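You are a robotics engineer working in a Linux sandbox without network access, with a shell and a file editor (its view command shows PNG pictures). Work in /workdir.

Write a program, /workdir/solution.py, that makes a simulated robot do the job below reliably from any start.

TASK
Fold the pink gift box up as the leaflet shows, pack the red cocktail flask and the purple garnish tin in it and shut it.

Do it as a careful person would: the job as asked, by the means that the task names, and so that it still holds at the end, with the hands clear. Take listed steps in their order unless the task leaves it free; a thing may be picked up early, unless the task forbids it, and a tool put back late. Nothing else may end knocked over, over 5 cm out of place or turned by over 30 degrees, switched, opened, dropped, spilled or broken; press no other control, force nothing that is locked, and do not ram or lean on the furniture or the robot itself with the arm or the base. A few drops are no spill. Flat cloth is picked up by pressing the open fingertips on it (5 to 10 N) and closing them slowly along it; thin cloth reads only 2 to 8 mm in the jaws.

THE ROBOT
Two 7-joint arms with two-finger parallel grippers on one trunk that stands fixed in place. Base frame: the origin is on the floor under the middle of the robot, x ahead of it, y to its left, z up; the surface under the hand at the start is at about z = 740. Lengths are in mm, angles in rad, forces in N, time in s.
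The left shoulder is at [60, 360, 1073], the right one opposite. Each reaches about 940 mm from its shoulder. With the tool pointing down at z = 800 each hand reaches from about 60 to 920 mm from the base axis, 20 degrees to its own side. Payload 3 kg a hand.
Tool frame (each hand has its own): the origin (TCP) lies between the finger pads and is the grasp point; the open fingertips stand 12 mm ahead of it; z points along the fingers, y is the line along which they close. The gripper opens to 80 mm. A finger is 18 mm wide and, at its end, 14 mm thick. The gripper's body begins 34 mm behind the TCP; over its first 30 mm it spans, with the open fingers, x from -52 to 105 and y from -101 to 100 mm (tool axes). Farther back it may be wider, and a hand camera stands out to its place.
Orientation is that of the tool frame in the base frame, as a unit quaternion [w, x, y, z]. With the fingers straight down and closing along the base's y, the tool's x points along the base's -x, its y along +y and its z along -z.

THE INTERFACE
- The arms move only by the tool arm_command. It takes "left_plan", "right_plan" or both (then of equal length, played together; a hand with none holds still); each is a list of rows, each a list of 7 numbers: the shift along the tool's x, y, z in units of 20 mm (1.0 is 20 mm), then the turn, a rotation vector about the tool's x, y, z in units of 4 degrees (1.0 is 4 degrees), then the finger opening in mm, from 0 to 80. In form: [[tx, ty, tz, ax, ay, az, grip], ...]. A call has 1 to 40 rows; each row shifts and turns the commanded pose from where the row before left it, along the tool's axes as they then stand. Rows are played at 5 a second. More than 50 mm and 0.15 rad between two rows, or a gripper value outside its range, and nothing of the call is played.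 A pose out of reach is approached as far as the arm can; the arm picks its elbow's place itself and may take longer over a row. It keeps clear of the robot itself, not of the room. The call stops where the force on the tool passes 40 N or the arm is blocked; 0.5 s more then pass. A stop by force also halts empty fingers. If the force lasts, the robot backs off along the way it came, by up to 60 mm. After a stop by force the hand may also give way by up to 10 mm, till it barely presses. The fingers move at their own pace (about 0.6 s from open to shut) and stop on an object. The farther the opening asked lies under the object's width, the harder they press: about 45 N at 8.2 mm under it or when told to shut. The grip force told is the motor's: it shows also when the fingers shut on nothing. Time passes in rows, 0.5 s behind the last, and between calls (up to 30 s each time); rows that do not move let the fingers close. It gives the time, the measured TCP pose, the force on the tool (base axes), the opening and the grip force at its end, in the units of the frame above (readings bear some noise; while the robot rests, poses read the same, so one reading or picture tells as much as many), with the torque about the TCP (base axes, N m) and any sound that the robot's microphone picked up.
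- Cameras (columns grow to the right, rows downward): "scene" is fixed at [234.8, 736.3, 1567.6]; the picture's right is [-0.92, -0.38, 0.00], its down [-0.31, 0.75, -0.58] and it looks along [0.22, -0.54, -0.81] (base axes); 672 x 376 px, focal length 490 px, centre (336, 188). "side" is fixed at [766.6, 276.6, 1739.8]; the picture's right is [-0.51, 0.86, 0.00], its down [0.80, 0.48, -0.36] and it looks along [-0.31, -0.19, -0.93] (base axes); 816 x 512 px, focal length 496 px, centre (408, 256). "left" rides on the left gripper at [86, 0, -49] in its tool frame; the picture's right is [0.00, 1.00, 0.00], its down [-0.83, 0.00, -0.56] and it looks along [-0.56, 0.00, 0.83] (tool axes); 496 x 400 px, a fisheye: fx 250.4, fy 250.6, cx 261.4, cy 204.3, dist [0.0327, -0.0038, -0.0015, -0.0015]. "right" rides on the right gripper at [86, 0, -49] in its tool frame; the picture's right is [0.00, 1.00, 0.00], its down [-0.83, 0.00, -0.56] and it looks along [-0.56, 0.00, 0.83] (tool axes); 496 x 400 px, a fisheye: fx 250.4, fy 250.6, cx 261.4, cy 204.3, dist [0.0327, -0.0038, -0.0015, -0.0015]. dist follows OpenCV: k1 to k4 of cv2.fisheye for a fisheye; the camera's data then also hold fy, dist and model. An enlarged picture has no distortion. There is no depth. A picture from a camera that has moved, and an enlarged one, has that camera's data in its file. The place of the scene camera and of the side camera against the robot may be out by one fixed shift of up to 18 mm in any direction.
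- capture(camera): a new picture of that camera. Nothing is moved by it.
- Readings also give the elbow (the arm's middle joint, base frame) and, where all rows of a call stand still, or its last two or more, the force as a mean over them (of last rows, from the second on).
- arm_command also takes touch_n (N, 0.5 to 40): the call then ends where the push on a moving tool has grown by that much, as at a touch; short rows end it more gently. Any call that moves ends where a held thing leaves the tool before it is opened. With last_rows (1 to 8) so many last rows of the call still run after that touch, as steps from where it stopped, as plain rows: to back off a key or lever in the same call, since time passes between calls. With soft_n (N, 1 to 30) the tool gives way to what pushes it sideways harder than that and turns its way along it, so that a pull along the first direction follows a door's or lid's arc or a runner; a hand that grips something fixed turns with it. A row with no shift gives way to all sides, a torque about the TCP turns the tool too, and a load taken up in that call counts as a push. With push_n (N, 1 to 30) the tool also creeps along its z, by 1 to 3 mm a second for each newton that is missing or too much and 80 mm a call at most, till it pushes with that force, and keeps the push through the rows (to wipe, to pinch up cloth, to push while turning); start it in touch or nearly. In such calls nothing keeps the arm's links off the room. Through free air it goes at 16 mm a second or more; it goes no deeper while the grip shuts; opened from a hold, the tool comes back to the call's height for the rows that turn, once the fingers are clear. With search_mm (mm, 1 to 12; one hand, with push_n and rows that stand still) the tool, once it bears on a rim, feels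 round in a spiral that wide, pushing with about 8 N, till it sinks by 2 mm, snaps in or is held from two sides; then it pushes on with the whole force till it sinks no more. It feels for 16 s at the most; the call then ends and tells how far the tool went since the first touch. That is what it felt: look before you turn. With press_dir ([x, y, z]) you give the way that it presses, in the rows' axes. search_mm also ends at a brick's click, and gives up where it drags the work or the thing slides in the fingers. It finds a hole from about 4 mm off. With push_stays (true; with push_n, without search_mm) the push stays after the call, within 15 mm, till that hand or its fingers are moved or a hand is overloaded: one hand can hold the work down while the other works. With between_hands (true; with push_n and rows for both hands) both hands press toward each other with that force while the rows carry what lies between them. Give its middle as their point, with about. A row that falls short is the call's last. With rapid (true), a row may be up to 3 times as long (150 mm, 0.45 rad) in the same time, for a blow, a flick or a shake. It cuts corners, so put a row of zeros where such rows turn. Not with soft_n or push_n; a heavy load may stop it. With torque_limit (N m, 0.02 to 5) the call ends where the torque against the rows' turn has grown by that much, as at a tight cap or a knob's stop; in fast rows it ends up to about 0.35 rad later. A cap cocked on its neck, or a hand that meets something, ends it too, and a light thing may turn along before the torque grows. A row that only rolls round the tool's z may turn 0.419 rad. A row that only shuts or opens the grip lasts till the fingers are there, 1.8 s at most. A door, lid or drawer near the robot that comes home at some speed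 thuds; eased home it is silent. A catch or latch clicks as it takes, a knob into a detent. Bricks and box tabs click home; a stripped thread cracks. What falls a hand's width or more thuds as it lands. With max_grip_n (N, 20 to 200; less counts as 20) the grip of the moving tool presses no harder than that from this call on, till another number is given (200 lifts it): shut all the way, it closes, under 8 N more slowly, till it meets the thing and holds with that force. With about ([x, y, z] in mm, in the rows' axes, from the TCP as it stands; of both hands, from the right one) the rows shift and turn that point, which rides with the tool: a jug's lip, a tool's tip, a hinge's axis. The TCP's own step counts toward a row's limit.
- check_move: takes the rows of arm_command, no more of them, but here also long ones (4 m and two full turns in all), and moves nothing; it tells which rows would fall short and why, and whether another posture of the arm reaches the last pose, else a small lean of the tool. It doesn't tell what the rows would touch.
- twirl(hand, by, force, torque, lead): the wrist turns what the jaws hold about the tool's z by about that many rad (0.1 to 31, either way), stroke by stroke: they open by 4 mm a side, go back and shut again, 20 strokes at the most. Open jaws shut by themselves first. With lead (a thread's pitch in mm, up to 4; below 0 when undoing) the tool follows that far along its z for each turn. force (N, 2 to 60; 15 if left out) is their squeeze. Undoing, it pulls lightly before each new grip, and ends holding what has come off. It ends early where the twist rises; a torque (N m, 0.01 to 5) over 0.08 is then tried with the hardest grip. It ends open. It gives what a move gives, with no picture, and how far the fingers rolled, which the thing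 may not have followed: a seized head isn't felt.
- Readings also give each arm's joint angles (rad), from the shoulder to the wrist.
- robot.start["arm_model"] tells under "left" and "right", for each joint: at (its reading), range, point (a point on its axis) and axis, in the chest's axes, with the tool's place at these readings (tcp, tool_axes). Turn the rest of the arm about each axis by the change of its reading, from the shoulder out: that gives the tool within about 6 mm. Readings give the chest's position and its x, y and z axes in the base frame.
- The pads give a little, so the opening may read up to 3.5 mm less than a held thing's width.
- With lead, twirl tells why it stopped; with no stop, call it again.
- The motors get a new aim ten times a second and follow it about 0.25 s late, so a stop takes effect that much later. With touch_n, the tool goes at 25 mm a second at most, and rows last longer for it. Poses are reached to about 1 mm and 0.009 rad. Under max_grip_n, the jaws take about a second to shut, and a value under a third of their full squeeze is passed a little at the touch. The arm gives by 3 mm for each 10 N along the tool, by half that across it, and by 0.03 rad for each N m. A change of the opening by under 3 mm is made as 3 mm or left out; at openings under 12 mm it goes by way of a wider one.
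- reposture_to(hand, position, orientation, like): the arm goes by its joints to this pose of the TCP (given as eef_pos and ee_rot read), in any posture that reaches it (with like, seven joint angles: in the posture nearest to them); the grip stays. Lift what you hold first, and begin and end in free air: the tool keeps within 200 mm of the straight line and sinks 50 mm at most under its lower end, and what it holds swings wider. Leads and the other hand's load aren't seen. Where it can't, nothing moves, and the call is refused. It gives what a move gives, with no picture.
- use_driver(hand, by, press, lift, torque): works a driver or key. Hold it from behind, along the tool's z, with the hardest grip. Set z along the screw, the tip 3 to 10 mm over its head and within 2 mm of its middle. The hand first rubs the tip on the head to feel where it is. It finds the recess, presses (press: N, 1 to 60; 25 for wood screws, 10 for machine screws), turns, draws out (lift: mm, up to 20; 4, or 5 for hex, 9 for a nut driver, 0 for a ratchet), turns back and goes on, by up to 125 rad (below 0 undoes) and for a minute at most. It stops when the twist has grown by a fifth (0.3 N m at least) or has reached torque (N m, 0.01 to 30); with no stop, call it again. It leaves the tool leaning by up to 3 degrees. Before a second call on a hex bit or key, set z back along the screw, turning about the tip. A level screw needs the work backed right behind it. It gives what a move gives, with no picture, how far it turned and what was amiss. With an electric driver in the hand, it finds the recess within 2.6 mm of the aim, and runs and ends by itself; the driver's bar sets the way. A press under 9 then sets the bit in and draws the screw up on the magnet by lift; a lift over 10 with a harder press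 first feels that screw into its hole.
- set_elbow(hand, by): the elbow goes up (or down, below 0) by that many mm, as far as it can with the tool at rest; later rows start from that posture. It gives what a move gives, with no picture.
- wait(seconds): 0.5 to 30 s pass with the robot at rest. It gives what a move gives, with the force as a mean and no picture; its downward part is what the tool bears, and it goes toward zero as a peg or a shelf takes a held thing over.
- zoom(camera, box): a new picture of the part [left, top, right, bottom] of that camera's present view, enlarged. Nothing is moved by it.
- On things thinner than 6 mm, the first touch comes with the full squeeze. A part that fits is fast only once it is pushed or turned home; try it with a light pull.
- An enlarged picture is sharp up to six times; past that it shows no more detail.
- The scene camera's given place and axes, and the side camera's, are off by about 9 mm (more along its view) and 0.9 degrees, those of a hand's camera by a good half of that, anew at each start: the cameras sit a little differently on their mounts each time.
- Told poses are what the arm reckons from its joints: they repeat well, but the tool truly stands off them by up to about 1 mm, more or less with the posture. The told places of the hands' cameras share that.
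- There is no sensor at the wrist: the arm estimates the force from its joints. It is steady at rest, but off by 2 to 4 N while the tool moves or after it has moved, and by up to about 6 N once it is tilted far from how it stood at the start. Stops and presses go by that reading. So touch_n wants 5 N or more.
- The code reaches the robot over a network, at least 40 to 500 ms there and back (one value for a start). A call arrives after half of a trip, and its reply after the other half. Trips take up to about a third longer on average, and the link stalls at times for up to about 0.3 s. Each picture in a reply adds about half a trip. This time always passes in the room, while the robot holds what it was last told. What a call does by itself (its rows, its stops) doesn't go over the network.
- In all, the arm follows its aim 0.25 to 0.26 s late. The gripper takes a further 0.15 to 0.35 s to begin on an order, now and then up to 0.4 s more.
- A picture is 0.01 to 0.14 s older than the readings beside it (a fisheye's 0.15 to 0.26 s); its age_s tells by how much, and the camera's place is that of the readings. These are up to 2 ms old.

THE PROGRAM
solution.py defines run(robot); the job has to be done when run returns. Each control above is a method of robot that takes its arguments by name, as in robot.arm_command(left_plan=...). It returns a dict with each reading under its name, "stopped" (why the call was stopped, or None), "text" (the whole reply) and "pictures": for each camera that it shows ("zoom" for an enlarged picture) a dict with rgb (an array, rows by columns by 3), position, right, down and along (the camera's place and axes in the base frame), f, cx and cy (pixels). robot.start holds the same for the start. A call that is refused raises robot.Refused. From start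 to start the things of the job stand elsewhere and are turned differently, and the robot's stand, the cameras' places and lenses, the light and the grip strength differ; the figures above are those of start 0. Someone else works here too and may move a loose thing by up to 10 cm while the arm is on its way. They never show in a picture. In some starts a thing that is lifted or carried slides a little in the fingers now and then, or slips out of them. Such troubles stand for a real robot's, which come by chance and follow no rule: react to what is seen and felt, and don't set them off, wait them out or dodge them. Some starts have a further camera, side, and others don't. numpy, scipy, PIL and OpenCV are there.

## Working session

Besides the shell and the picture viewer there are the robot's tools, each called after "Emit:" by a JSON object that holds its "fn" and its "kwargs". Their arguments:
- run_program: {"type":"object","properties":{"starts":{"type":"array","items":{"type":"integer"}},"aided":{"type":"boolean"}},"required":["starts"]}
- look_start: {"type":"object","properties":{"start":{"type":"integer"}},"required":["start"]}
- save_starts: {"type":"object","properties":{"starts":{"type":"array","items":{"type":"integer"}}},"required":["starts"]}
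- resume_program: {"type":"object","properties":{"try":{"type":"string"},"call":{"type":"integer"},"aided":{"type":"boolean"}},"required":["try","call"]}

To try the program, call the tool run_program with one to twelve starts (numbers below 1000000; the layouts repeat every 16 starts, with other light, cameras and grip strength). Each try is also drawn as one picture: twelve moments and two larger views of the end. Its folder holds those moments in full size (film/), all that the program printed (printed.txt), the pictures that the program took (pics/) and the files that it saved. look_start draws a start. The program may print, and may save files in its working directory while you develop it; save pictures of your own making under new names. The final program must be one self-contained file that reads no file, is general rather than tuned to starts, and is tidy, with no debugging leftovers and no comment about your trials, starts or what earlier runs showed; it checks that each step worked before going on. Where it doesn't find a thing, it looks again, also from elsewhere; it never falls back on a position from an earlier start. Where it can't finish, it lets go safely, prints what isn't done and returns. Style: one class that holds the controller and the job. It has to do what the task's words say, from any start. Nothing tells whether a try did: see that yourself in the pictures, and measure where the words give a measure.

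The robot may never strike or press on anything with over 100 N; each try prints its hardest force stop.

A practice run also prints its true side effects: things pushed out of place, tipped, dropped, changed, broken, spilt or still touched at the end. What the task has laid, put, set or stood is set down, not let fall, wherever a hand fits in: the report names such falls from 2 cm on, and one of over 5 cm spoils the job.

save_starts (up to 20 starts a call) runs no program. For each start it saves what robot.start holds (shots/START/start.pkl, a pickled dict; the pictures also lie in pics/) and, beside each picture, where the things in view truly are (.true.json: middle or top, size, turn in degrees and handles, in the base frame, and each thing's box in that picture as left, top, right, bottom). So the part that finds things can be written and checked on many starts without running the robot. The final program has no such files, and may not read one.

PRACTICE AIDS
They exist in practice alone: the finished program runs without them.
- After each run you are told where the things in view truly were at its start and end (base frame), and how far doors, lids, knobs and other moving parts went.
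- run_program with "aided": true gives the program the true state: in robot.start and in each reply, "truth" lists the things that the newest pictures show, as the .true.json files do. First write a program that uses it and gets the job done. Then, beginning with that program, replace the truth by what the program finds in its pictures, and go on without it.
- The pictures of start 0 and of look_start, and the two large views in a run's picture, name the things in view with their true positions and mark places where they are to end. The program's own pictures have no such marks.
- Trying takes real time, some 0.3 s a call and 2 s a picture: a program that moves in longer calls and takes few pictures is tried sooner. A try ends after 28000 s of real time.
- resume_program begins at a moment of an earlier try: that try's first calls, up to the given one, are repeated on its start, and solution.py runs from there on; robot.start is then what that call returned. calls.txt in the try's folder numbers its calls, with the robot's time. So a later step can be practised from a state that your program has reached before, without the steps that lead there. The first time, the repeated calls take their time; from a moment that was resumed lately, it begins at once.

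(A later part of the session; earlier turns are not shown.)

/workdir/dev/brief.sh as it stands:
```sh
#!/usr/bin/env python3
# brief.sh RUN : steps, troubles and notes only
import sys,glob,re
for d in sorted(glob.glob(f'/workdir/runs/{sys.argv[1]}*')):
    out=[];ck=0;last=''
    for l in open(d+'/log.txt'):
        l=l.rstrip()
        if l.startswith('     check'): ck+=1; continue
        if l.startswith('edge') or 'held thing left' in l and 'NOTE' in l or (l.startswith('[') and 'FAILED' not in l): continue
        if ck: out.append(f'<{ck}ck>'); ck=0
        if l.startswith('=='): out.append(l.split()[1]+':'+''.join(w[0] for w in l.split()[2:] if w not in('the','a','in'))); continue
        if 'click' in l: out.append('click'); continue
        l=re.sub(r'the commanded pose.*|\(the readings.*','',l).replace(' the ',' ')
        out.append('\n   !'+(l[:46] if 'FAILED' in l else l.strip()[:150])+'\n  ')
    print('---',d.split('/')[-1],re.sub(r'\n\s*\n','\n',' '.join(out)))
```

Emit:
{"fn": "run_program", "kwargs": {"starts": [87,91,92,95], "aided": true}}

```text
start 87: the program ran to its end; ended at 1057 s after 644 calls; force stops 0; side effects: none; picture: runs/070_start87/film.png
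truly, at the start (base frame, mm): pink gift box middle [638.0, 234.0, 741.0], turned 161.0 degrees; red cocktail flask middle [784.0, -68.0, 749.0], turned -30.0 degrees; pink gift box inside top [638.0, 232.0, 743.0], turned 161.0 degrees; purple garnish tin middle [594.0, -173.0, 748.0], turned -81.0 degrees; pink gift box right side middle [540.0, 266.0, 741.0], turned to -0.0 degrees (shut 90.0, open 0.0); pink gift box right front ear middle [575.0, 368.0, 741.0], turned to -0.0 degrees (shut 90.0, open 0.0); pink gift box front wall middle [673.0, 336.0, 741.0], turned to -0.0 degrees (shut 90.0, open 0.0); pink gift box wall top middle [682.0, 365.0, 741.0], turned to -0.0 degrees (shut 90.0, open 0.0); pink gift box inner wall middle [691.0, 393.0, 741.0], turned to -0.0 degrees (shut 90.0, open 0.0); pink gift box right back ear middle [506.0, 164.0, 741.0], turned to 0.0 degrees (shut 90.0, open 0.0); pink gift box lid flap middle [540.0, -60.0, 741.0], turned to 0.0 degrees (shut 90.0, open 0.0); pink gift box back wall middle [604.0, 131.0, 741.0], turned to -0.0 degrees (shut 90.0, open 0.0); pink gift box left lid wing middle [657.0, 1.0, 741.0], turned to 0.0 degrees (shut 90.0, open 0.0); pink gift box left side middle [736.0, 201.0, 741.0], turned to -0.0 degrees (shut 90.0, open 0.0); pink gift box left front ear middle [770.0, 303.0, 741.0], turned to -0.0 degrees (shut 90.0, open 0.0); pink gift box lid middle [571.0, 33.0, 741.0], turned to -0.0 degrees (shut 90.0, open 0.0)
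truly, at the end (base frame, mm): pink gift box middle [605.0, 177.0, 741.0], turned -178.0 degrees; red cocktail flask middle [601.0, 196.0, 752.0], turned -88.0 degrees; pink gift box inside top [605.0, 175.0, 743.0], turned -178.0 degrees; purple garnish tin middle [607.0, 140.0, 751.0], turned -173.0 degrees; pink gift box wall top middle [603.0, 256.0, 795.0], turned to 88.4 degrees (shut 90.0, open 0.0); pink gift box front wall middle [602.0, 259.0, 768.0], turned to 89.5 degrees (shut 90.0, open 0.0); pink gift box lid flap middle [603.0, 247.0, 774.0], turned to 88.5 degrees (shut 90.0, open 0.0); pink gift box inner wall middle [603.0, 252.0, 769.0], turned to 90.9 degrees (shut 90.0, open 0.0); pink gift box right back ear middle [560.0, 97.0, 768.0], turned to 89.5 degrees (shut 90.0, open 0.0); pink gift box back wall middle [608.0, 95.0, 768.0], turned to 88.1 degrees (shut 90.0, open 0.0); pink gift box left front ear middle [650.0, 257.0, 768.0], turned to 89.6 degrees (shut 90.0, open 0.0); pink gift box right lid wing middle [534.0, 172.0, 775.0], turned to 92.5 degrees (shut 90.0, open 0.0); pink gift box right side middle [529.0, 175.0, 768.0], turned to 90.2 degrees (shut 90.0, open 0.0); pink gift box left back ear middle [655.0, 100.0, 768.0], turned to 89.5 degrees (shut 90.0, open 0.0); pink gift box lid middle [605.0, 170.0, 795.0], turned to 91.2 degrees (shut 90.0, open 0.0); red oak chip tin middle [595.0, 820.0, 763.0], turned -90.0 degrees
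truly, parts that move: pink gift box right side turns from 90 (shut) to 0 (open) degrees: -0 at the start, -0 to 126.7 on the way, 90.2 at the end; pink gift box right front ear turns from 90 (shut) to 0 (open) degrees: -0 at the start, -0 to 136.2 on the way, 89.6 at the end; pink gift box front wall turns from 90 (shut) to 0 (open) degrees: -0 at the start, -1.5 to 90.5 on the way, 89.5 at the end; pink gift box wall top turns from 90 (shut) to 0 (open) degrees: -0 at the start, -0.2 to 97.9 on the way, 88.4 at the end; pink gift box inner wall turns from 90 (shut) to 0 (open) degrees: -0 at the start, -0.1 to 104.8 on the way, 90.9 at the end; pink gift box right back ear turns from 90 (shut) to 0 (open) degrees: 0 at the start, 0 to 138.4 on the way, 89.5 at the end; pink gift box lid flap turns from 90 (shut) to 0 (open) degrees: 0 at the start, 0 to 114.7 on the way, 88.5 at the end; pink gift box back wall turns from 90 (shut) to 0 (open) degrees: -0 at the start, -2.1 to 90.5 on the way, 88.1 at the end

start 91: the program ran to its end; ended at 1087 s after 651 calls; force stops 0; side effects: none; picture: runs/070_start91/film.png
truly, at the start (base frame, mm): pink gift box middle [550.0, 108.0, 741.0], turned -167.0 degrees; red cocktail flask middle [515.0, -356.0, 749.0], turned -43.0 degrees; pink gift box inside top [551.0, 107.0, 743.0], turned -167.0 degrees; purple garnish tin middle [734.0, -229.0, 748.0], turned 35.0 degrees; pink gift box lid flap middle [621.0, -193.0, 741.0], turned to 0.0 degrees (shut 90.0, open 0.0); pink gift box right lid wing middle [510.0, -122.0, 741.0], turned to 0.0 degrees (shut 90.0, open 0.0); pink gift box left side middle [651.0, 132.0, 741.0], turned to -0.0 degrees (shut 90.0, open 0.0); pink gift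 box left front ear middle [626.0, 237.0, 741.0], turned to -0.0 degrees (shut 90.0, open 0.0); pink gift box front wall middle [526.0, 214.0, 741.0], turned to -0.0 degrees (shut 90.0, open 0.0); pink gift box lid middle [599.0, -97.0, 741.0], turned to 0.0 degrees (shut 90.0, open 0.0); pink gift box left back ear middle [675.0, 27.0, 741.0], turned to 0.0 degrees (shut 90.0, open 0.0); pink gift box wall top middle [519.0, 243.0, 741.0], turned to -0.0 degrees (shut 90.0, open 0.0); pink gift box back wall middle [575.0, 3.0, 741.0], turned to -0.0 degrees (shut 90.0, open 0.0); leaflet middle [845.0, 341.0, 873.0], turned -90.0 degrees; pink gift box inner wall middle [512.0, 272.0, 741.0], turned to -0.0 degrees (shut 90.0, open 0.0); pink gift box right side middle [450.0, 85.0, 741.0], turned to -0.0 degrees (shut 90.0, open 0.0)
truly, at the end (base frame, mm): pink gift box middle [506.0, 180.0, 741.0], turned 180.0 degrees; red cocktail flask middle [500.0, 200.0, 752.0], turned -90.0 degrees; pink gift box inside top [506.0, 178.0, 743.0], turned 180.0 degrees; purple garnish tin middle [504.0, 143.0, 751.0], turned -56.0 degrees; red oak chip tin middle [495.0, 620.0, 763.0], turned -90.0 degrees; blue almond dish middle [600.0, 615.0, 754.0], turned -90.0 degrees; pink gift box wall top middle [506.0, 258.0, 795.0], turned to 89.4 degrees (shut 90.0, open 0.0); oak smoker top middle [492.0, 713.0, 759.0], turned -90.0 degrees; pink gift box right front ear middle [459.0, 258.0, 768.0], turned to 89.6 degrees (shut 90.0, open 0.0); pink gift box front wall middle [506.0, 262.0, 768.0], turned to 89.5 degrees (shut 90.0, open 0.0); small whisky glass middle [600.0, 697.0, 780.0], turned -90.0 degrees; pink gift box lid flap middle [506.0, 250.0, 774.0], turned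 to 88.2 degrees (shut 90.0, open 0.0); pink gift box inner wall middle [506.0, 254.0, 768.0], turned to 89.8 degrees (shut 90.0, open 0.0); pink gift box left front ear middle [554.0, 258.0, 768.0], turned to 89.6 degrees (shut 90.0, open 0.0); pink gift box right back ear middle [459.0, 101.0, 768.0], turned to 89.5 degrees (shut 90.0, open 0.0); pink gift box back wall middle [506.0, 97.0, 768.0], turned to 87.8 degrees (shut 90.0, open 0.0)
truly, parts that move: pink gift box lid flap turns from 90 (shut) to 0 (open) degrees: 0 at the start, 0 to 116.4 on the way, 88.2 at the end; pink gift box right lid wing turns from 90 (shut) to 0 (open) degrees: 0 at the start, -0.3 to 152.8 on the way, 91.3 at the end; pink gift box left side turns from 90 (shut) to 0 (open) degrees: -0 at the start, -0 to 134.7 on the way, 89.2 at the end; pink gift box left front ear turns from 90 (shut) to 0 (open) degrees: -0 at the start, -0.5 to 138.6 on the way, 89.6 at the end; pink gift box front wall turns from 90 (shut) to 0 (open) degrees: -0 at the start, -1.2 to 90.5 on the way, 89.5 at the end; pink gift box lid turns from 90 (shut) to 0 (open) degrees: 0 at the start, -0.9 to 91.5 on the way, 91.5 at the end; pink gift box left back ear turns from 90 (shut) to 0 (open) degrees: 0 at the start, -0.5 to 141 on the way, 89.5 at the end; pink gift box wall top turns from 90 (shut) to 0 (open) degrees: -0 at the start, -0.2 to 97.5 on the way, 89.4 at the end

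start 92: the program ran to its end; ended at 1174 s after 644 calls; force stops 0; side effects: none; picture: runs/070_start92/film.png
truly, at the start (base frame, mm): pink gift box middle [540.0, 20.0, 741.0], turned -161.0 degrees; red cocktail flask middle [736.0, -340.0, 749.0], turned 154.0 degrees; pink gift box inside top [541.0, 19.0, 743.0], turned -161.0 degrees; purple garnish tin middle [437.0, -267.0, 748.0], turned 166.0 degrees; pink gift box left front ear middle [602.0, 156.0, 741.0], turned to -0.0 degrees (shut 90.0, open 0.0); leaflet middle [781.0, 319.0, 873.0], turned -86.0 degrees; pink gift box left side middle [638.0, 54.0, 741.0], turned to -0.0 degrees (shut 90.0, open 0.0); pink gift box front wall middle [505.0, 122.0, 741.0], turned to -0.0 degrees (shut 90.0, open 0.0); pink gift box wall top middle [495.0, 151.0, 741.0], turned to -0.0 degrees (shut 90.0, open 0.0); pink gift box inner wall middle [485.0, 178.0, 741.0], turned to -0.0 degrees (shut 90.0, open 0.0); pink gift box left back ear middle [673.0, -47.0, 741.0], turned to 0.0 degrees (shut 90.0, open 0.0); pink gift box back wall middle [576.0, -82.0, 741.0], turned to -0.0 degrees (shut 90.0, open 0.0); pink gift box right lid wing middle [524.0, -213.0, 741.0], turned to 0.0 degrees (shut 90.0, open 0.0); pink gift box right front ear middle [408.0, 88.0, 741.0], turned to -0.0 degrees (shut 90.0, open 0.0); pink gift box right side middle [443.0, -14.0, 741.0], turned to -0.0 degrees (shut 90.0, open 0.0); pink gift box lid flap middle [643.0, -272.0, 741.0], turned to 0.0 degrees (shut 90.0, open 0.0)
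truly, at the end (base frame, mm): pink gift box middle [439.0, 175.0, 741.0], turned -179.0 degrees; red cocktail flask middle [435.0, 196.0, 752.0], turned 90.0 degrees; pink gift box inside top [439.0, 173.0, 743.0], turned -179.0 degrees; purple garnish tin middle [439.0, 138.0, 751.0], turned 71.0 degrees; red oak chip tin middle [445.0, 620.0, 763.0], turned -90.0 degrees; blue almond dish middle [550.0, 615.0, 754.0], turned -90.0 degrees; pink gift box wall top middle [438.0, 253.0, 795.0], turned to 89.1 degrees (shut 90.0, open 0.0); small whisky glass middle [550.0, 697.0, 780.0], turned -90.0 degrees; oak smoker top middle [442.0, 713.0, 759.0], turned -90.0 degrees; pink gift box front wall middle [438.0, 256.0, 768.0], turned to 89.5 degrees (shut 90.0, open 0.0); pink gift box left front ear middle [486.0, 254.0, 768.0], turned to 89.6 degrees (shut 90.0, open 0.0); pink gift box inner wall middle [438.0, 249.0, 768.0], turned to 90.1 degrees (shut 90.0, open 0.0); pink gift box lid flap middle [438.0, 245.0, 771.0], turned to 88.1 degrees (shut 90.0, open 0.0); pink gift box right front ear middle [391.0, 252.0, 768.0], turned to 89.6 degrees (shut 90.0, open 0.0); pink gift box back wall middle [440.0, 92.0, 768.0], turned to 88.7 degrees (shut 90.0, open 0.0); pink gift box right back ear middle [393.0, 95.0, 768.0], turned to 89.5 degrees (shut 90.0, open 0.0)
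truly, parts that move: pink gift box left front ear turns from 90 (shut) to 0 (open) degrees: -0 at the start, -0 to 138.9 on the way, 89.6 at the end; pink gift box left side turns from 90 (shut) to 0 (open) degrees: -0 at the start, -0 to 133.2 on the way, 89.3 at the end; pink gift box front wall turns from 90 (shut) to 0 (open) degrees: -0 at the start, -1.1 to 90.5 on the way, 89.5 at the end; pink gift box wall top turns from 90 (shut) to 0 (open) degrees: -0 at the start, -0.2 to 97.6 on the way, 89.1 at the end; pink gift box inner wall turns from 90 (shut) to 0 (open) degrees: -0 at the start, -0.1 to 108.6 on the way, 90.1 at the end; pink gift box left back ear turns from 90 (shut) to 0 (open) degrees: 0 at the start, -0.1 to 140.7 on the way, 89.5 at the end; pink gift box back wall turns from 90 (shut) to 0 (open) degrees: -0 at the start, -2.1 to 90.5 on the way, 88.7 at the end; pink gift box right lid wing turns from 90 (shut) to 0 (open) degrees: 0 at the start, -0.5 to 154.6 on the way, 89.9 at the end

start 95: the program ran to its end; ended at 832 s after 483 calls; force stops 0; side effects: none; picture: runs/070_start95/film.png
truly, at the start (base frame, mm): pink gift box middle [686.0, 156.0, 741.0], turned 12.0 degrees; red cocktail flask middle [829.0, -237.0, 749.0], turned 148.0 degrees; pink gift box inside top [686.0, 158.0, 743.0], turned 12.0 degrees; purple garnish tin middle [604.0, -243.0, 748.0], turned -164.0 degrees; pink gift box back wall middle [665.0, 263.0, 741.0], turned to -0.0 degrees (shut 90.0, open 0.0); pink gift box left back ear middle [564.0, 241.0, 741.0], turned to 0.0 degrees (shut 90.0, open 0.0); pink gift box lid middle [644.0, 363.0, 741.0], turned to 0.0 degrees (shut 90.0, open 0.0); pink gift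 box right back ear middle [766.0, 282.0, 741.0], turned to 0.0 degrees (shut 90.0, open 0.0); pink gift box left side middle [585.0, 136.0, 741.0], turned to -0.0 degrees (shut 90.0, open 0.0); pink gift box left lid wing middle [553.0, 348.0, 741.0], turned to 0.0 degrees (shut 90.0, open 0.0); pink gift box right lid wing middle [734.0, 385.0, 741.0], turned to 0.0 degrees (shut 90.0, open 0.0); pink gift box right side middle [788.0, 177.0, 741.0], turned to -0.0 degrees (shut 90.0, open 0.0); pink gift box lid flap middle [625.0, 460.0, 741.0], turned to 0.0 degrees (shut 90.0, open 0.0); pink gift box front wall middle [708.0, 50.0, 741.0], turned to -0.0 degrees (shut 90.0, open 0.0); pink gift box left front ear middle [607.0, 31.0, 741.0], turned to -0.0 degrees (shut 90.0, open 0.0); leaflet middle [942.0, 326.0, 873.0], turned -87.0 degrees
truly, at the end (base frame, mm): pink gift box middle [598.0, 154.0, 741.0], turned 180.0 degrees; red cocktail flask middle [793.0, -240.0, 749.0], turned 148.0 degrees; pink gift box inside top [598.0, 152.0, 743.0], turned 180.0 degrees; purple garnish tin middle [604.0, -243.0, 748.0], turned -164.0 degrees; pink gift box lid flap middle [597.0, -101.0, 890.0], turned to -0.0 degrees (shut 90.0, open 0.0); pink gift box right lid wing middle [505.0, -29.0, 827.0], turned to 0.1 degrees (shut 90.0, open 0.0); pink gift box lid middle [597.0, -28.0, 824.0], turned to 4.1 degrees (shut 90.0, open 0.0); red oak chip tin middle [595.0, 620.0, 763.0], turned -90.0 degrees; pink gift box left lid wing middle [690.0, -31.0, 827.0], turned to 0.0 degrees (shut 90.0, open 0.0); pink gift box right back ear middle [551.0, 74.0, 768.0], turned to 85.9 degrees (shut 90.0, open 0.0); oak smoker top middle [592.0, 713.0, 759.0], turned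 -90.0 degrees; pink gift box back wall middle [598.0, 51.0, 758.0], turned to 37.4 degrees (shut 90.0, open 0.0); pink gift box wall top middle [599.0, 232.0, 795.0], turned to 79.6 degrees (shut 90.0, open 0.0); pink gift box right front ear middle [552.0, 232.0, 768.0], turned to 89.6 degrees (shut 90.0, open 0.0); blue almond dish middle [700.0, 615.0, 754.0], turned -90.0 degrees; pink gift box front wall middle [599.0, 235.0, 768.0], turned to 89.6 degrees (shut 90.0, open 0.0)
truly, parts that move: pink gift box back wall turns from 90 (shut) to 0 (open) degrees: -0 at the start, -2.1 to 87.1 on the way, 37.4 at the end; pink gift box left back ear turns from 90 (shut) to 0 (open) degrees: 0 at the start, 0 to 139.5 on the way, 84.3 at the end; pink gift box lid turns from 90 (shut) to 0 (open) degrees: 0 at the start, -1.2 to 5.7 on the way, 4.1 at the end; pink gift box right back ear turns from 90 (shut) to 0 (open) degrees: 0 at the start, 0 to 136.2 on the way, 85.9 at the end; pink gift box left side turns from 90 (shut) to 0 (open) degrees: -0 at the start, -0 to 127.1 on the way, 88.6 at the end; pink gift box left lid wing turns from 90 (shut) to 0 (open) degrees: 0 at the start, 0 to 0 on the way, 0 at the end; pink gift box right lid wing turns from 90 (shut) to 0 (open) degrees: 0 at the start, 0 to 0.2 on the way, 0.1 at the end; pink gift box right side turns from 90 (shut) to 0 (open) degrees: -0 at the start, -0 to 132.6 on the way, 89.8 at the end
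```

```bash
cd /workdir; python3 dev/brief.sh 070 | cut -c1-330; grep -n "== #" runs/070_start95/log.txt | tail -4
```

```text
--- 070_start87 #0:st #26:mr #87:rns #113:rfs #155:ssu #200:ffe #219:ffe #227:fbe #252:fbe #261:rfw #287:lfw click #318:mr #325:rbw #352:fw #397:fw #432:ff #454:sboib #484:pfwh #492:pf #576:pt #598:sl 
   !The box is folded, packed and shut.
   !END 1056.7 T(605,177,92) fr90 ri88 in91 ba88 li91 fl88 s+90 w+92 fe+90 be+90 fe-90 be-90
  
--- 070_start91 #0:st #20:rns #50:rfs #99:ssu #142:ffe #160:ffe #175:fbe #201:fbe #209:rfw #255:lfw click #296:mr #310:rbw #336:fw 
   ![622] #368 press l n37 0.58 FAILED T(504,146,8
   !fold in a wing: box does not look as it should
   ![635] #378 find_box l n87 0.29 FAILED T(502,13
   ![635] #378 find_box l n61 0.25 FAILED T(502,13
   ![649] #385 press l n30 0.51 FAILED T(504,146,8
   !fold in a wing: box does not look as it should
   ![663] #396 find_box l n84 0.29 FAILED T(502,13
   ![663] #396 find_box l n71 0.26 FAILED T(502,13
   #422:fw #457:ff #486:sboib #516:pfwh #524:pf #558:pt #580:sl 
   !The box is folded, packed and shut.
   !END 1087.0 T(506,180,90) fr90 ri89 in90 ba88 fl88 fe+90 be+90 fe-90
  
--- 070_start92 #0:st #20:rns #58:rfs #99:ssu #144:ffe #162:ffe #172:fbe #199:fbe #207:rfw #235:lfw click #274:mr #284:rbw #316:fw #363:fw 
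   !NOTE #383 travel/prise: right forearm leant on something, up to 33 N
   !NOTE #383 travel/prise: stopped in row 11 (right hand): arm was blocked;
   !fold in a wing: stopped in row 11 (right hand): arm was blocked;
   ![743] #394 find_box l n88 0.32 FAILED T(442,13
   ![743] #394 find_box l n93 0.44 FAILED T(442,13
   #432:ff #455:sboib #479:pfwh #486:pf #516:pt 
   !pack tin: stopped in row 5 (right hand): held thing left tool;
   !pack tin: stopped in row 4 (right hand): held thing left tool;
   #589:sl 
   !The box is folded, packed and shut.
   !END 1173.9 T(439,175,91) fr90 ri89 in90 ba89 fl88 fe+90 be+90 fe-90
  
--- 070_start95 #0:st #20:mr #27:rns #50:rfs #92:ssu #137:tbr #166:ffe #184:ffe #192:fbe #217:fbe #225:rfw #253:lfw click #287:mr #320:rbw #345:fw 
   ![654] #364 rock r n42 0.31 FAILED T(601,155,89
   !fold in a wing: box does not look as it should
   ![671] #378 find_box l n58 0.24 FAILED T(601,15
   ![671] #378 find_box l n81 0.25 FAILED T(601,15
   ![706] #400 rock r n39 0.28 FAILED T(600,155,90
   !fold in a wing: box does not look as it should
   ![724] #414 find_box l n59 0.24 FAILED T(600,15
   ![724] #414 find_box l n91 0.28 FAILED T(600,15
   ![759] #436 rock r n42 0.29 FAILED T(599,154,90
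   !fold in a wing: box does not look as it should
   ![776] #450 find_box l n60 0.24 FAILED T(599,15
   ![776] #450 find_box l n100 0.31 FAILED T(599,1
   ![813] #473 rock r n37 0.27 FAILED T(598,154,90
   !fold in a wing: box does not look as it should
   ![822] #480 find_box l n67 0.24 FAILED T(598,15
   ![822] #480 find_box l n99 0.31 FAILED T(598,15
   !Stopped: could not fold in a wing. Not done: back wall and lid, packing, shutting box.
   !END 831.7 T(598,154,90) fr90 ri80 ba37 li4 fe+90 be+86
  
50:== #253 lock the front wall
55:== #287 make room
61:== #320 raise the back wall
66:== #345 fold in a wing
```

```bash
cd /workdir && python3 dev/trace.py 070_start95 320 366 -b -c | cut -c1-230; grep "^\[" runs/070_start95/log.txt | sed -n '/#32[0-9]/,/#37[0-9]/p' | cut -c1-200 | head -20; echo; python3 dev/trace.py 070_start87 325 375 -b -c | cut -c1-230
```

```text
#320 551 park/travel l[342.4 154.5 288.3] F[ 1 -1 -1] g80.0 r[-385.4 -199.8  102.6] F[ 0 -2 -1] g75.7 c493 upper-upper T(601,157,90) ri88 fe+90 be+79 be-80 
#322 555 look/travel l[342.4 154.6 288.3] F[0 0 0] g80.0 r[-200.3   21.1  139.3] F[-1  0 -1] g79.8 c347 motor-motor T(601,157,89) in91 s+89 s-89 
#325 559 approach/travel l[ 3.4 76.1 92.3] F[-1 -1 -2] g35.9 r[-199.7   21.4  139.3] F[0 0 0] g79.8 c91 motor-motor fr90 fe-90 
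#327 561 clamp/pinch_side l[-2.  76.9 32.1] F[1 0 0] g35.9 r[-200.5   21.1  139.3] F[ 1 -1  1] g79.8 c120 motor-motor  
#328 563 pinch_side/grip l[-1.6 77.  32.3] F[ 1 -1  1] g2.8 r[-200.4   21.2  139.3] F[ 1 -1  1] g79.8 c120 motor-motor T(601,157,90) 
#329 564 clamp/swing_side l[-1.6 77.  32.3] F[0 0 1] g2.8 r[-200.4   21.2  139.3] F[ 1 -1  1] g79.8 c121 motor-motor  
#330 565 clamp/swing_side l[-1.6 76.6 32.1] F[1 3 9] g2.8 d[-0.5  0.1  4.6] r[-200.5   21.4  139.4] F[ 1 -1  1] g79.8 c120 motor-motor s+90 
#333 568 raise_back/travel l[-0.9 75.9 31.9] F[ 1  3 10] g2.8 d[-0.8 -0.7  4.4] r[-344.7  -20.2  169.6] F[ 0  0 -1] g79.8 c296 l6-motor  
#334 570 fold_back/raise_back l[-0.9 75.8 31.9] F[ 2  3 11] g2.8 d[-0.8 -0.8  4.4] r[-343.9  -20.7  171.8] F[0 1 1] g79.8 d[ 1.1 -0.8  1.8] c314 l7-finger  
#335 575 fold_back/raise_back l[41.9 76.3 79.3] F[0 0 1] g2.8 r[-344.6  -20.6  170.3] F[ 0  0 -1] g79.8 c394 finger-finger T(602,193,89) 
#336 579 fold_back/raise_back l[41.9 76.5 79.4] F[0 0 3] g2.8 r[-75.1 -20.7 130.9] F[-4  0 -3] g79.8 c125 finger-finger T(601,186,90) 
#337 587 fold_back/raise_back l[-0.2 74.9 31.9] F[ 2 -1  9] g2.8 d[-0.1 -1.7  4.4] r[-89.6 -20.9  43.8] F[-2  0  0] g79.8 c63 l6-motor T(603,159,90) ri80 in100 ba87 li6 be+89 s-88 be-89 
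#338 613 raise_back/dwell l[-0.4 75.  31.9] F[2 0 9] g2.8 d[-0.3 -1.6  4.4] r[-89.7 -20.8  43.6] F[-2 -1  0] g79.8 c64 l6-motor s-89 
#339 619 fold_back/raise_back l[-0.7 75.1 31.5] F[1 0 9] g2.8 d[-0.6 -1.5  4. ] r[-345.   -21.1  170.7] F[ 0 -1  0] g79.8 c297 l6-motor T(602,158,90) ba40 be+86 fe-90 be-85 
#340 620 release/let_go l[-1.5 74.6 31.6] F[1 1 0] g2.8 r[-344.6  -20.9  170.9] F[ 0 -2  0] g79.8 c295 l6-motor T(603,156,90) 
#341 622 let_go/grip l[-1.5 74.6 31.6] F[1 1 0] g35.6 r[-344.6  -20.9  170.8] F[ 0 -1  0] g79.8 c296 l6-motor T(603,156,89) 
#342 623 release/let_go l[ 12.5  75.7 126. ] F[ 1  0 -2] g35.6 r[-344.6  -21.   170.8] F[-2 -1  0] g79.8 c278 motor-motor li5 
#344 627 look/travel l[ 12.3  75.5 126. ] F[ 1  1 -1] g35.6 r[-299.7   69.6  260.7] F[ 0  0 -1] g79.8 c169 motor-hand  
#346 629 travel/straighten l[ 17.   76.7 125.9] F[ 1  0 -2] g35.6 r[-295.4   69.   260.6] F[ 0 -1 -1] g79.8 c161 motor-hand  
#348 633 rock/travel l[210.   20.1 140.2] F[-1  0 -1] g79.8 r[-295.4   69.   260.6] F[ 0  0 -2] g79.8 c278 motor-hand li5 
#352 638 approach/travel l[72.3 76.7 84.4] F[ 0 -1  0] g35.9 r[-295.2   68.8  260.6] F[-1  0  1] g79.8 c223 motor-hand ba40 be+86 be-85 
#354 639 clamp/pinch_side l[41.1 76.9 33.5] F[ 0 -2  0] g35.9 r[-299.8   69.3  260.7] F[ 0  0 -1] g79.8 c199 motor-hand  
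#355 641 pinch_side/grip l[41.2 76.9 33.5] F[ 1 -2  0] g2.8 r[-299.5   69.2  260.6] F[ 0  0 -1] g79.8 c198 motor-hand T(602,156,89) ba39 
#356 642 clamp/swing_side l[41.2 76.9 33.5] F[ 1 -2  0] g2.8 r[-299.5   69.2  260.7] F[ 0  0 -1] g79.8 c198 motor-hand  
#357 643 clamp/swing_side l[41.1 76.7 33.4] F[ 1  1 11] g2.8 d[-0.8  0.2  4.3] r[-299.5   69.5  260.8] F[ 0  0 -1] g79.8 c199 motor-hand  
#359 648 hold_lid/rock l[-10.2  76.8 110.9] F[ 1 -1 -1] g2.8 r[-295.    67.5  260.6] F[-1  1  0] g79.8 c83 l6-hand T(601,132,89) ba38 li4 be-84 
#360 649 release/let_go l[-10.1  76.8 110.7] F[ 1 -1 -1] g2.8 r[-295.    67.5  260.7] F[-1  1  0] g79.8 c82 l6-hand T(601,132,90) 
#361 651 let_go/grip l[-10.1  76.8 110.8] F[ 1 -1 -1] g35.6 r[-295.    67.5  260.7] F[-1  1  0] g79.8 c82 l6-hand T(601,155,89) 
#362 652 release/let_go l[-41.6  77.9 205.1] F[-1 -1  0] g35.6 r[-294.9   67.4  260.6] F[0 0 0] g79.8 c70 l7-hand li5 
#363 654 elbow_at/straighten l[-41.4  77.8 205. ] F[-1 -1  0] g35.6 r[-295.    67.5  260.7] F[-1  1 -1] g79.8 c70 l7-hand  
#365 656 travel/straighten l[-41.3  77.8 204.9] F[-1 -1 -1] g35.6 r[-294.9   67.5  260.7] F[-1  1 -1] g79.8 c70 l7-hand  
#366 657 travel/straighten l[-41.3  77.8 204.9] F[-1 -1 -1] g35.6 r[-294.9   67.5  260.7] F[-1  1 -1] g79.8 c70 l7-hand  
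[555] #323 clamp r n155 0.98 (601,155,89) e[-0.1 -1.3  0. ] s+90/89
[559] #326 pinch_side l n76 0.99 (601,156,89) e[-0.5 -0.6  0.1] 
[565] #331 clamp r n146 0.99 (601,156,90) e[ 0.2 -1.8 -0. ] 
[627] #345 raise_back r n197 0.99 (602,151,89) e[-0.5 -5.2 -0.2] ri90/80 in90/100 ba44/40 be+79/86
[633] #349 rock r n198 0.99 (602,151,89) e[-0.5 -5.5 -0.1] ri90/80 in90/100 ba44
[633] #350 clamp r n200 0.99 (602,151,89) e[-0.4 -5.6 -0.1] ri90/80 in90/100 s+92/90
[638] #353 pinch_side l n96 0.94 (602,155,89) e[-0.6 -0.9 -0.1] ri90/80 in90/100 be+79/86
[643] #358 clamp r n163 0.96 (601,150,89) e[-0.4 -5.5 -0.1] fr83/90 ri90/80 in90/100 be+79/86
[654] #364 rock r n42 0.31 FAILED T(601,155,89) fr90 ri80 in100 ba38 li5 s+90 fe+90 be+86 s-89 be-84
[671] #378 find_box l n58 0.24 FAILED T(601,155,89) fr90 ri80 in100 li5 s+90 fe+90 be+86 fe-90

#326 503 travel/straighten l[338.3 147.8 288.1] F[-1 -1  1] g80.0 r[-331.5  161.   287.6] F[-2  0  0] g79.6 c386 elbow-strap T(599,161,90) fr90 ri89 in90 fe+90 be+80 fe-90 be-83 
#328 507 look/travel l[338.5 147.9 288.1] F[ 2  0 -1] g80.0 r[-200.2   19.8  139.9] F[-1  0  0] g79.6 c341 motor-motor s+89 s-89 
#331 512 approach/travel l[ 4.8 76.  90.2] F[-1  0  0] g36.1 r[-199.9   20.5  139.9] F[-1  0  0] g79.6 c92 motor-motor fr90 fe-90 
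#333 513 clamp/pinch_side l[-0.9 75.6 31.5] F[1 0 1] g36.1 r[-201.3   20.7  140.2] F[-1  0  0] g79.6 c123 motor-motor  
#334 515 pinch_side/grip l[-0.9 75.6 31.6] F[1 0 1] g2.7 r[-201.4   20.7  140.1] F[-1  0  0] g79.6 c125 motor-motor T(602,162,90) 
#335 516 clamp/swing_side l[-0.9 75.6 31.7] F[1 0 1] g2.7 r[-201.4   20.7  140.1] F[-1  0  0] g79.6 c124 motor-motor T(602,162,91) 
#336 517 clamp/swing_side l[-0.9 75.2 31.4] F[2 2 9] g2.7 d[ 0.2 -1.3  3.9] r[-201.4   20.9  140.2] F[-1  0  0] g79.6 c124 motor-motor s+90 
#339 519 raise_back/travel l[ 0.4 77.1 31.2] F[ 1  1 10] g2.7 d[ 0.2 -1.5  3.7] r[-344.8  -19.9  170.4] F[-1 -1  0] g79.6 c299 l6-motor  
#340 521 fold_back/raise_back l[ 0.4 77.1 31.2] F[ 2  0 10] g2.7 d[ 0.2 -1.5  3.7] r[-344.2  -20.4  170.6] F[-2  0 -1] g79.6 c316 l7-finger  
#341 526 fold_back/raise_back l[42.8 77.8 78.1] F[ 2 -1 -1] g2.7 r[-345.5  -20.4  170.3] F[-2 -1 -1] g79.6 c396 finger-finger T(601,198,90) 
#342 530 fold_back/raise_back l[42.7 78.  78.1] F[ 2 -1  2] g2.7 r[-75.  -20.5 130.4] F[-3 -3 -2] g79.6 c128 finger-finger T(600,191,92) 
#343 538 fold_back/raise_back l[ 0.4 76.7 31.2] F[ 3  2 12] g2.7 d[ 0.1 -1.9  3.7] r[-89.7 -20.8  43.1] F[-4 -2 -1] g79.6 c62 l6-motor T(602,163,91) ri85 in94 ba90 s+89 be+90 s-89 be-90 
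#344 564 raise_back/dwell l[ 0.3 76.8 31.2] F[ 3  2 11] g2.7 d[ 0.  -1.8  3.7] r[-89.9 -20.6  43. ] F[-4 -2 -1] g79.6 c64 l6-motor  
#345 570 fold_back/raise_back l[-0.  76.8 31.2] F[ 2  1 10] g2.7 d[-0.3 -1.8  3.7] r[-344.9  -20.2  171.1] F[-2 -1 -1] g79.6 c297 l6-motor T(602,162,91) ba41 s+90 be+86 fe-90 be-85 
#346 571 release/let_go l[-0.4 75.9 31.2] F[0 0 3] g2.7 r[-344.9  -20.2  171. ] F[-2 -1 -1] g79.6 c297 l6-motor T(603,161,91) 
#347 572 let_go/grip l[-0.3 75.8 31.2] F[0 0 2] g35.7 r[-344.8  -20.2  170.9] F[-2 -1 -1] g79.6 c299 l6-motor ba40 
#348 574 release/let_go l[ 13.6  76.6 125.7] F[-1  0  1] g35.7 r[-344.7  -20.5  170.8] F[-1 -1  0] g79.6 c281 motor-motor  
#349 575 travel/straighten l[ 12.9  76.6 126.1] F[0 2 2] g35.7 r[-345.3  -20.3  170.9] F[-2 -1 -1] g79.6 c280 motor-motor  
#351 579 look/travel l[ 13.4  76.6 126.1] F[0 1 1] g35.7 r[-300.    69.4  259.9] F[-2  0  0] g79.6 c173 motor-hand  
#353 580 travel/straighten l[ 15.   78.6 126.1] F[0 0 0] g35.7 r[-298.3   71.5  259.9] F[-2  0  0] g79.6 c163 motor-hand  
#355 584 rock/travel l[209.9  19.9 139.8] F[0 1 1] g80.0 r[-298.5   71.4  259.9] F[-2 -1  0] g79.6 c280 motor-hand  
#359 588 approach/travel l[71.9 76.7 85.7] F[ 1 -2  1] g36.1 r[-298.4   71.4  259.9] F[-2 -1  0] g79.6 c225 motor-hand ba40 be-85 
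#361 590 clamp/pinch_side l[41.9 76.5 32.7] F[ 1 -1  1] g36.1 r[-299.9   71.7  259.9] F[-1 -1  0] g79.6 c200 motor-hand  
#362 591 pinch_side/grip l[42.  76.5 32.8] F[ 1 -1  1] g2.7 r[-299.7   71.8  259.8] F[-1 -1  0] g79.6 c200 motor-hand T(605,161,91) ba39 
#363 592 clamp/swing_side l[42.  76.5 32.8] F[ 0 -1  1] g2.7 r[-299.7   71.8  259.8] F[-1 -1  0] g79.6 c200 motor-hand  
#364 593 clamp/swing_side l[42.  76.3 32.5] F[0 1 9] g2.7 d[ 0.1 -0.2  3.4] r[-299.7   72.   259.9] F[-1 -1  0] g79.6 c200 motor-hand  
#366 598 hold_lid/rock l[ -1.   76.7 101.1] F[-1  1  0] g2.7 r[-298.1   72.7  259.8] F[-1 -1 -1] g79.6 c116 l6-hand T(606,144,90) ba37 
#367 598 release/let_go l[ -1.   76.7 101. ] F[-1  1  0] g2.7 r[-298.1   72.7  259.8] F[-1 -1 -1] g79.6 c117 l6-hand  
#368 600 let_go/grip l[ -0.5  76.3 100.6] F[-1  1  2] g35.7 r[-298.1   72.7  259.8] F[-1 -1 -1] g79.6 c117 l6-hand  
#369 601 release/let_go l[-18.7  76.8 195.7] F[0 0 0] g35.7 r[-298.    72.6  259.7] F[-1 -1  0] g79.6 c107 motor-motor  
#370 603 elbow_at/straighten l[-18.3  76.7 195.6] F[-3  0  0] g35.7 r[-298.1   72.7  259.8] F[-1 -1  0] g79.6 c111 l7-hand  
#373 606 look/travel l[-17.6  78.3 195.5] F[-1  0  1] g35.7 r[-389.8   40.5  139.6] F[-2  1  0] g79.6 c184 motor-motor T(606,140,90) 
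```

```bash
cd /workdir && python3 dev/trace.py 070_start92 284 432 -b -c | cut -c1-210 | grep -v "straighten\|let_go"; 
```

```text
#286 522 look/travel l[344.3 -15.3 288. ] F[0 0 0] g80.0 r[-200.3   20.6  139.8] F[0 0 1] g80.0 c305 upper-motor T(444,153,92) ri90 in89 s+89 be+82 s-89 be-82 
#289 527 approach/travel l[ 2.8 74.8 91.7] F[-2  0  3] g36.1 d[-1.3 -1.6  0.4] r[-199.9   21.2  139.7] F[0 0 1] g80.0 c86 motor-motor fr90 fe+90 fe-90 
#291 529 clamp/pinch_side l[-0.2 76.9 32.1] F[-1  0  1] g36.1 r[-200.6   21.2  139.8] F[0 1 0] g80.0 c130 strap-motor  
#292 530 pinch_side/grip l[-0.1 76.8 31.9] F[-1 -1  1] g2.7 r[-200.5   21.2  139.8] F[0 1 0] g80.0 c130 strap-motor  
#293 531 clamp/swing_side l[-0.1 76.7 32.4] F[-1 -1  1] g2.7 r[-200.5   21.2  139.8] F[0 1 0] g80.0 c128 strap-motor  
#294 533 clamp/swing_side l[-0.8 76.5 31.8] F[ 0  2 14] g2.7 d[ 0.3 -0.   4.3] r[-200.6   21.4  139.8] F[0 1 0] g80.0 c128 strap-motor T(445,153,92) s+90 
#297 536 raise_back/travel l[ 0.8 75.8 31.7] F[ 0  1 13] g2.7 d[ 0.1 -0.2  4.2] r[-344.7  -20.3  170.2] F[-2  1 -1] g80.0 c293 l6-motor  
#298 538 fold_back/raise_back l[ 0.7 75.7 31.7] F[-1  2 14] g2.7 d[ 0.  -0.3  4.2] r[-344.7  -21.   170.1] F[-3  1  0] g80.0 c315 l7-finger  
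#299 543 fold_back/raise_back l[43.3 75.2 78.1] F[-2  0 -1] g2.7 r[-344.9  -20.7  169.8] F[-4  1  0] g80.0 c395 finger-finger T(444,190,92) 
#300 548 fold_back/raise_back l[43.7 75.4 78. ] F[-2  0 -1] g2.7 r[-75.3 -21.2 128.7] F[-2  1 -1] g80.0 c127 finger-finger T(443,183,93) 
#301 555 fold_back/raise_back l[ 1.1 75.  32. ] F[ 4  1 12] g2.7 d[ 0.3 -1.   4.5] r[-90.7 -20.5  42.1] F[-5  1  1] g80.0 c70 l6-motor T(445,154,92) ri89 in90 ba90 be+90 s-89 be-90 
#302 581 raise_back/dwell l[ 0.6 74.9 31.9] F[ 3  2 11] g2.7 d[-0.2 -1.   4.4] r[-90.9 -20.6  41.7] F[-5  1  1] g80.0 c70 l6-motor  
#303 588 fold_back/raise_back l[-0.4 74.9 31.9] F[ 0  2 12] g2.7 d[-1.1 -1.1  4.4] r[-345.1  -20.9  170.3] F[-2  0 -1] g80.0 c292 l6-motor T(445,152,92) ba41 be+87 fe-90 be-86 
#315 605 look/travel l[ 12.4  74.8 127.2] F[-1  1  1] g35.7 r[-299.6   70.4  259.8] F[-1  0 -1] g80.0 c152 motor-hand  
#319 611 rock/travel l[210.   20.  140.1] F[-2  0  2] g80.0 r[-298.7   69.8  259.6] F[0 1 0] g80.0 c277 motor-hand  
#324 617 approach/travel l[71.9 76.7 84.3] F[-1  0  0] g35.9 r[-298.8   69.7  259.6] F[ 0  1 -1] g80.0 c224 motor-hand ba41 be+87 be-85 
#326 619 clamp/pinch_side l[41.9 76.6 33.3] F[ 1 -1  1] g35.9 r[-299.    68.9  259.7] F[-1  0  0] g80.0 c207 motor-hand  
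#327 620 pinch_side/grip l[42.  76.6 33.4] F[ 1 -1  1] g2.7 r[-299.    68.9  259.6] F[-1  0  0] g80.0 c207 motor-hand T(444,151,91) ba40 
#328 622 clamp/swing_side l[42.  76.6 33.4] F[ 1 -1  1] g2.7 r[-299.    68.9  259.6] F[-1  0  0] g80.0 c207 motor-hand  
#329 623 clamp/swing_side l[41.9 76.5 33.3] F[ 1  2 14] g2.7 d[-0.1 -0.1  4.2] r[-299.    69.1  259.7] F[-1  0  0] g80.0 c207 motor-hand  
#331 628 hold_lid/rock l[ -5.   76.  103.9] F[1 1 0] g2.7 r[-298.6   68.   259.6] F[0 0 0] g80.0 c107 l6-hand T(444,132,91) ba38 
#339 639 look/travel l[-25.2  75.5 199. ] F[-1  1  2] g35.7 r[-390.3   40.2  139.4] F[0 0 1] g80.0 c197 motor-motor T(444,128,91) 
#342 646 approach/travel l[-201.6  -45.7   78.4] F[-1  0  0] g0.0 r[-389.1   40.6  139.5] F[0 0 0] g80.0 c125 cam-hand T(444,137,91) ba38 
#344 648 hold_lid/press l[-202.8  -45.    12.3] F[-2  0  1] g0.0 r[-391.6   41.1  139.5] F[0 1 0] g80.0 c126 motor-hand  
#345 650 hold_lid/press l[-202.8  -44.9    8.6] F[-2  0  4] g0.0 r[-391.5   41.2  139.5] F[0 0 0] g80.0 c126 motor-hand  
#346 652 hold_lid/press l[-202.8  -44.8    8.3] F[-5 -1 15] g0.0 d[-1.8 -1.   6.7] r[-391.5   41.3  139.6] F[0 0 0] g80.0 c126 motor-hand  
#347 654 hold_lid/press l[-202.8  -44.8    8.1] F[-7 -2 27] g0.0 d[-2.8 -2.  11.6] r[-391.5   41.5  139.7] F[0 0 0] g80.0 c126 motor-hand T(444,136,91) 
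#349 656 fold_back/crease_wing l[-201.1  -46.1    8.1] F[-7 -2 27] g0.0 d[-2.7 -1.9 11.6] r[-389.3   41.6  139.7] F[0 1 0] g80.0 c128 motor-hand  
#352 661 prise/travel l[-201.1  -46.1    8.1] F[-7 -1 27] g0.0 d[-2.7 -1.9 11.6] r[-234.6  131.4    6.4] F[ 0  0 -1] g23.8 c41 hand-hand T(444,137,91) 
#353 663 fold/prise l[-201.1  -46.1    8.1] F[-6 -1 27] g0.0 d[-2.7 -1.9 11.6] r[-234.3  130.6   -1.9] F[-2 -1  0] g23.8 c38 hand-hand  
#354 666 fold/prise l[-201.   -46.1    8.1] F[-7 -2 26] g0.0 d[-2.6 -1.9 11.6] r[-235.1  125.    -0.3] F[-1 13  3] g23.7 d[-0.5  4.3  0.1] c33 hand-hand  
#355 669 fold/prise l[-201.   -47.6    8. ] F[-7 -4 26] g0.0 d[-2.5 -3.3 11.5] r[-236.8  110.5   27. ] F[-4 12  4] g24.0 d[-1.9  4.  -0.2] c30 hand-hand T(443,137,92) w+45 
#356 674 crease_wing/fold l[-201.  -48.    8.] F[-7 -4 26] g0.0 d[-2.5 -3.7 11.5] r[-297.3   49.1   16.5] F[-1  2  4] g79.6 c15 hand-hand T(442,136,92) ba37 w+154 
#357 691 fold/dwell l[-200.8  -47.7    8. ] F[-7 -4 26] g0.0 d[-2.3 -3.5 11.5] r[-297.2   49.1   16.3] F[-1  2  3] g79.6 c15 hand-hand T(442,137,92) w+155 s-90 
#358 694 crease_wing/fold l[-200.7  -47.7    8. ] F[-6 -4 26] g0.0 d[-2.2 -3.6 11.5] r[-290.7   95.7   95.1] F[-1  1  0] g79.8 c45 l6-hand w+93 be+86 
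#359 695 fold_back/crease_wing l[-200.7  -47.7    8. ] F[-6 -4 26] g0.0 d[-2.2 -3.6 11.5] r[-290.7   95.8   95.2] F[0 1 1] g79.8 c45 l6-hand  
#360 696 release/rise l[-200.8  -47.    98.1] F[-2 -1  0] g0.0 r[-290.5   95.4   95. ] F[0 1 1] g79.8 c31 hand-hand  
#362 700 look/travel l[-201.1  -47.4   98.4] F[-2 -1  0] g0.0 r[-391.1   38.9  139.6] F[ 0 -1  0] g79.8 c116 motor-motor  
#367 706 approach/travel l[-201.8   45.2   76.9] F[-1  0  0] g0.0 r[-389.7   44.4  139.7] F[0 0 1] g79.8 c70 cam-hand fe+90 
#369 708 hold_lid/press l[-202.4   44.7   13.8] F[-1  1  1] g0.0 r[-392.3   43.8  139.8] F[-1  0  1] g79.8 c99 cam-hand ba36 w+91 
#370 710 hold_lid/press l[-202.1   44.7    8.7] F[0 1 2] g0.0 r[-392.2   43.8  139.8] F[-1  0  1] g79.8 c101 cam-finger  
#371 712 hold_lid/press l[-202.    44.7    8. ] F[-3 -1 16] g0.0 d[-1.1 -1.3  6.4] r[-392.2   43.9  139.8] F[-1  0  1] g79.8 c102 cam-finger  
#372 714 hold_lid/press l[-201.9   44.7    7.8] F[-3 -1 29] g0.0 d[-2.1 -2.1 11.3] r[-392.2   44.   139.9] F[-1  0  1] g79.8 c103 cam-finger T(442,136,92) 
#374 716 fold_back/crease_wing l[-199.1   42.8    7.8] F[-3  1 29] g0.0 d[-2.  -2.1 11.3] r[-370.7 -121.1  139.8] F[0 2 0] g79.8 c94 motor-motor T(442,137,92) 
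#383 728 prise/travel l[-198.8   43.1    8.3] F[0 2 5] g0.0 d[-1.7 -1.8 11.8] r[-234.  -132.    60.3] F[-1  1  0] g23.8 d[ 0.5 -1.  54. ] c6 motor-motor T(442,138,92) s-89 stopped in row 11 (right hand): the ar
#387 733 release/rise l[-198.4   42.7   97.3] F[-1  1 -1] g0.0 r[-231.6 -132.1  139.8] F[ 0  1 -1] g35.9 c17 motor-motor  
#389 736 park/travel l[-199.2   42.8   97.6] F[0 0 1] g0.0 r[-318.8   10.5  287.5] F[-1  1  1] g80.0 c16 motor-hand  
#391 741 park/travel l[350.8 -17.7 287.5] F[-1  0  1] g79.6 r[-318.9   10.4  287.5] F[0 2 0] g80.0 c434 motor-hand T(442,135,92) fr90 
#392 743 find_box/overviews l[251.3  -6.6 288.4] F[0 1 2] g79.6 r[-318.9   10.2  288.4] F[0 1 0] g80.0 c360 motor-hand ri89 in90 fe+90 fe-90 
#398 757 look/travel l[249.5  -6.6 288.4] F[0 0 2] g79.6 r[-389.8   40.6  140.4] F[-1  1  0] g80.0 c433 motor-motor ba36 
#402 764 approach/travel l[-202.4   44.9   78.1] F[ 0 -1  2] g0.0 r[-389.    40.7  140.4] F[0 0 1] g80.0 c68 cam-hand T(442,138,92) s+90 s-89 
#404 766 hold_lid/press l[-202.4   45.8   13. ] F[-1  0  1] g0.0 r[-391.3   40.2  140.4] F[0 0 1] g80.0 c99 cam-hand T(442,139,92) w+90 
#405 768 hold_lid/press l[-202.6   45.5    8.4] F[-1 -1  4] g0.0 r[-391.2   40.3  140.4] F[0 0 0] g80.0 c101 cam-finger T(442,138,92) ba35 
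#406 770 hold_lid/press l[-202.6   45.5    8.1] F[-2 -3 20] g0.0 d[-1.6 -0.5  6.5] r[-391.2   40.4  140.5] F[0 0 0] g80.0 c102 cam-finger  
#407 772 hold_lid/press l[-202.5   45.6    8. ] F[-4 -2 28] g0.0 d[-2.2 -1.   9.5] r[-391.2   40.5  140.5] F[0 0 1] g80.0 c102 cam-finger  
#409 774 fold_back/crease_wing l[-200.3   45.3    8. ] F[-4 -2 27] g0.0 d[-2.2 -1.   9.5] r[-369.5 -120.9  140. ] F[ 1  0 -1] g80.0 c89 motor-motor  
#418 787 prise/travel l[-200.2   45.4    8. ] F[-4 -2 28] g0.0 d[-2.1 -0.9  9.5] r[-234.1 -131.5    6.6] F[ 0  0 -1] g24.4 c16 motor-motor  
#419 790 fold/prise l[-200.2   45.4    8. ] F[-4 -2 27] g0.0 d[-2.1 -0.9  9.5] r[-234.6 -130.6    0.4] F[-3  3  7] g24.0 d[-0.1  0.5  2.6] c19 motor-motor  
#420 793 fold/prise l[-199.8   46.7    7.7] F[-3  0 28] g0.0 d[-1.7  0.3  9.3] r[-235.4 -125.2    2.1] F[ -1 -14  -1] g24.1 d[-0.9 -5.5  1.3] c20 motor-motor T(441,138,91) 
#421 796 fold/prise l[-199.8   47.7    7.9] F[-2  2 29] g0.0 d[-1.7  1.3  9.5] r[-236.  -109.5   29.3] F[-3 -9  3] g24.4 d[-1.  -3.8  2.1] c18 motor-motor T(442,138,91) w-48 
#422 800 crease_wing/fold l[-199.9   47.9    7.9] F[-2  2 28] g0.0 d[-1.8  1.5  9.5] r[-295.7  -49.8   17.1] F[ 1 -1  5] g80.0 d[1.3 0.3 1.6] c13 hand-hand w-153 
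#423 817 fold/dwell l[-199.9   47.8    7.9] F[-2  2 28] g0.0 d[-1.8  1.4  9.5] r[-295.7  -49.8   16.9] F[ 1 -1  4] g80.0 c13 hand-hand T(442,138,90) w-154 
#424 820 crease_wing/fold l[-199.9   47.8    7.9] F[-3  2 28] g0.0 d[-1.8  1.4  9.5] r[-288.9  -96.7   95.4] F[0 0 0] g80.0 c46 motor-hand ba34 w-92 
#425 822 fold_back/crease_wing l[-199.8   47.8    7.9] F[-2  2 28] g0.0 d[-1.7  1.4  9.5] r[-369.9 -120.7  140. ] F[1 0 0] g80.0 c102 motor-hand  
#429 828 release/rise l[-198.9   48.1   97.2] F[-1  2  0] g0.0 r[-370.1 -119.3  139.9] F[1 0 0] g80.0 c75 motor-motor T(442,139,90) 
#431 831 look/travel l[-199.2   48.3   97.5] F[-1  1  0] g0.0 r[-389.8   40.2  140.2] F[0 1 0] g80.0 c67 cam-hand  
```

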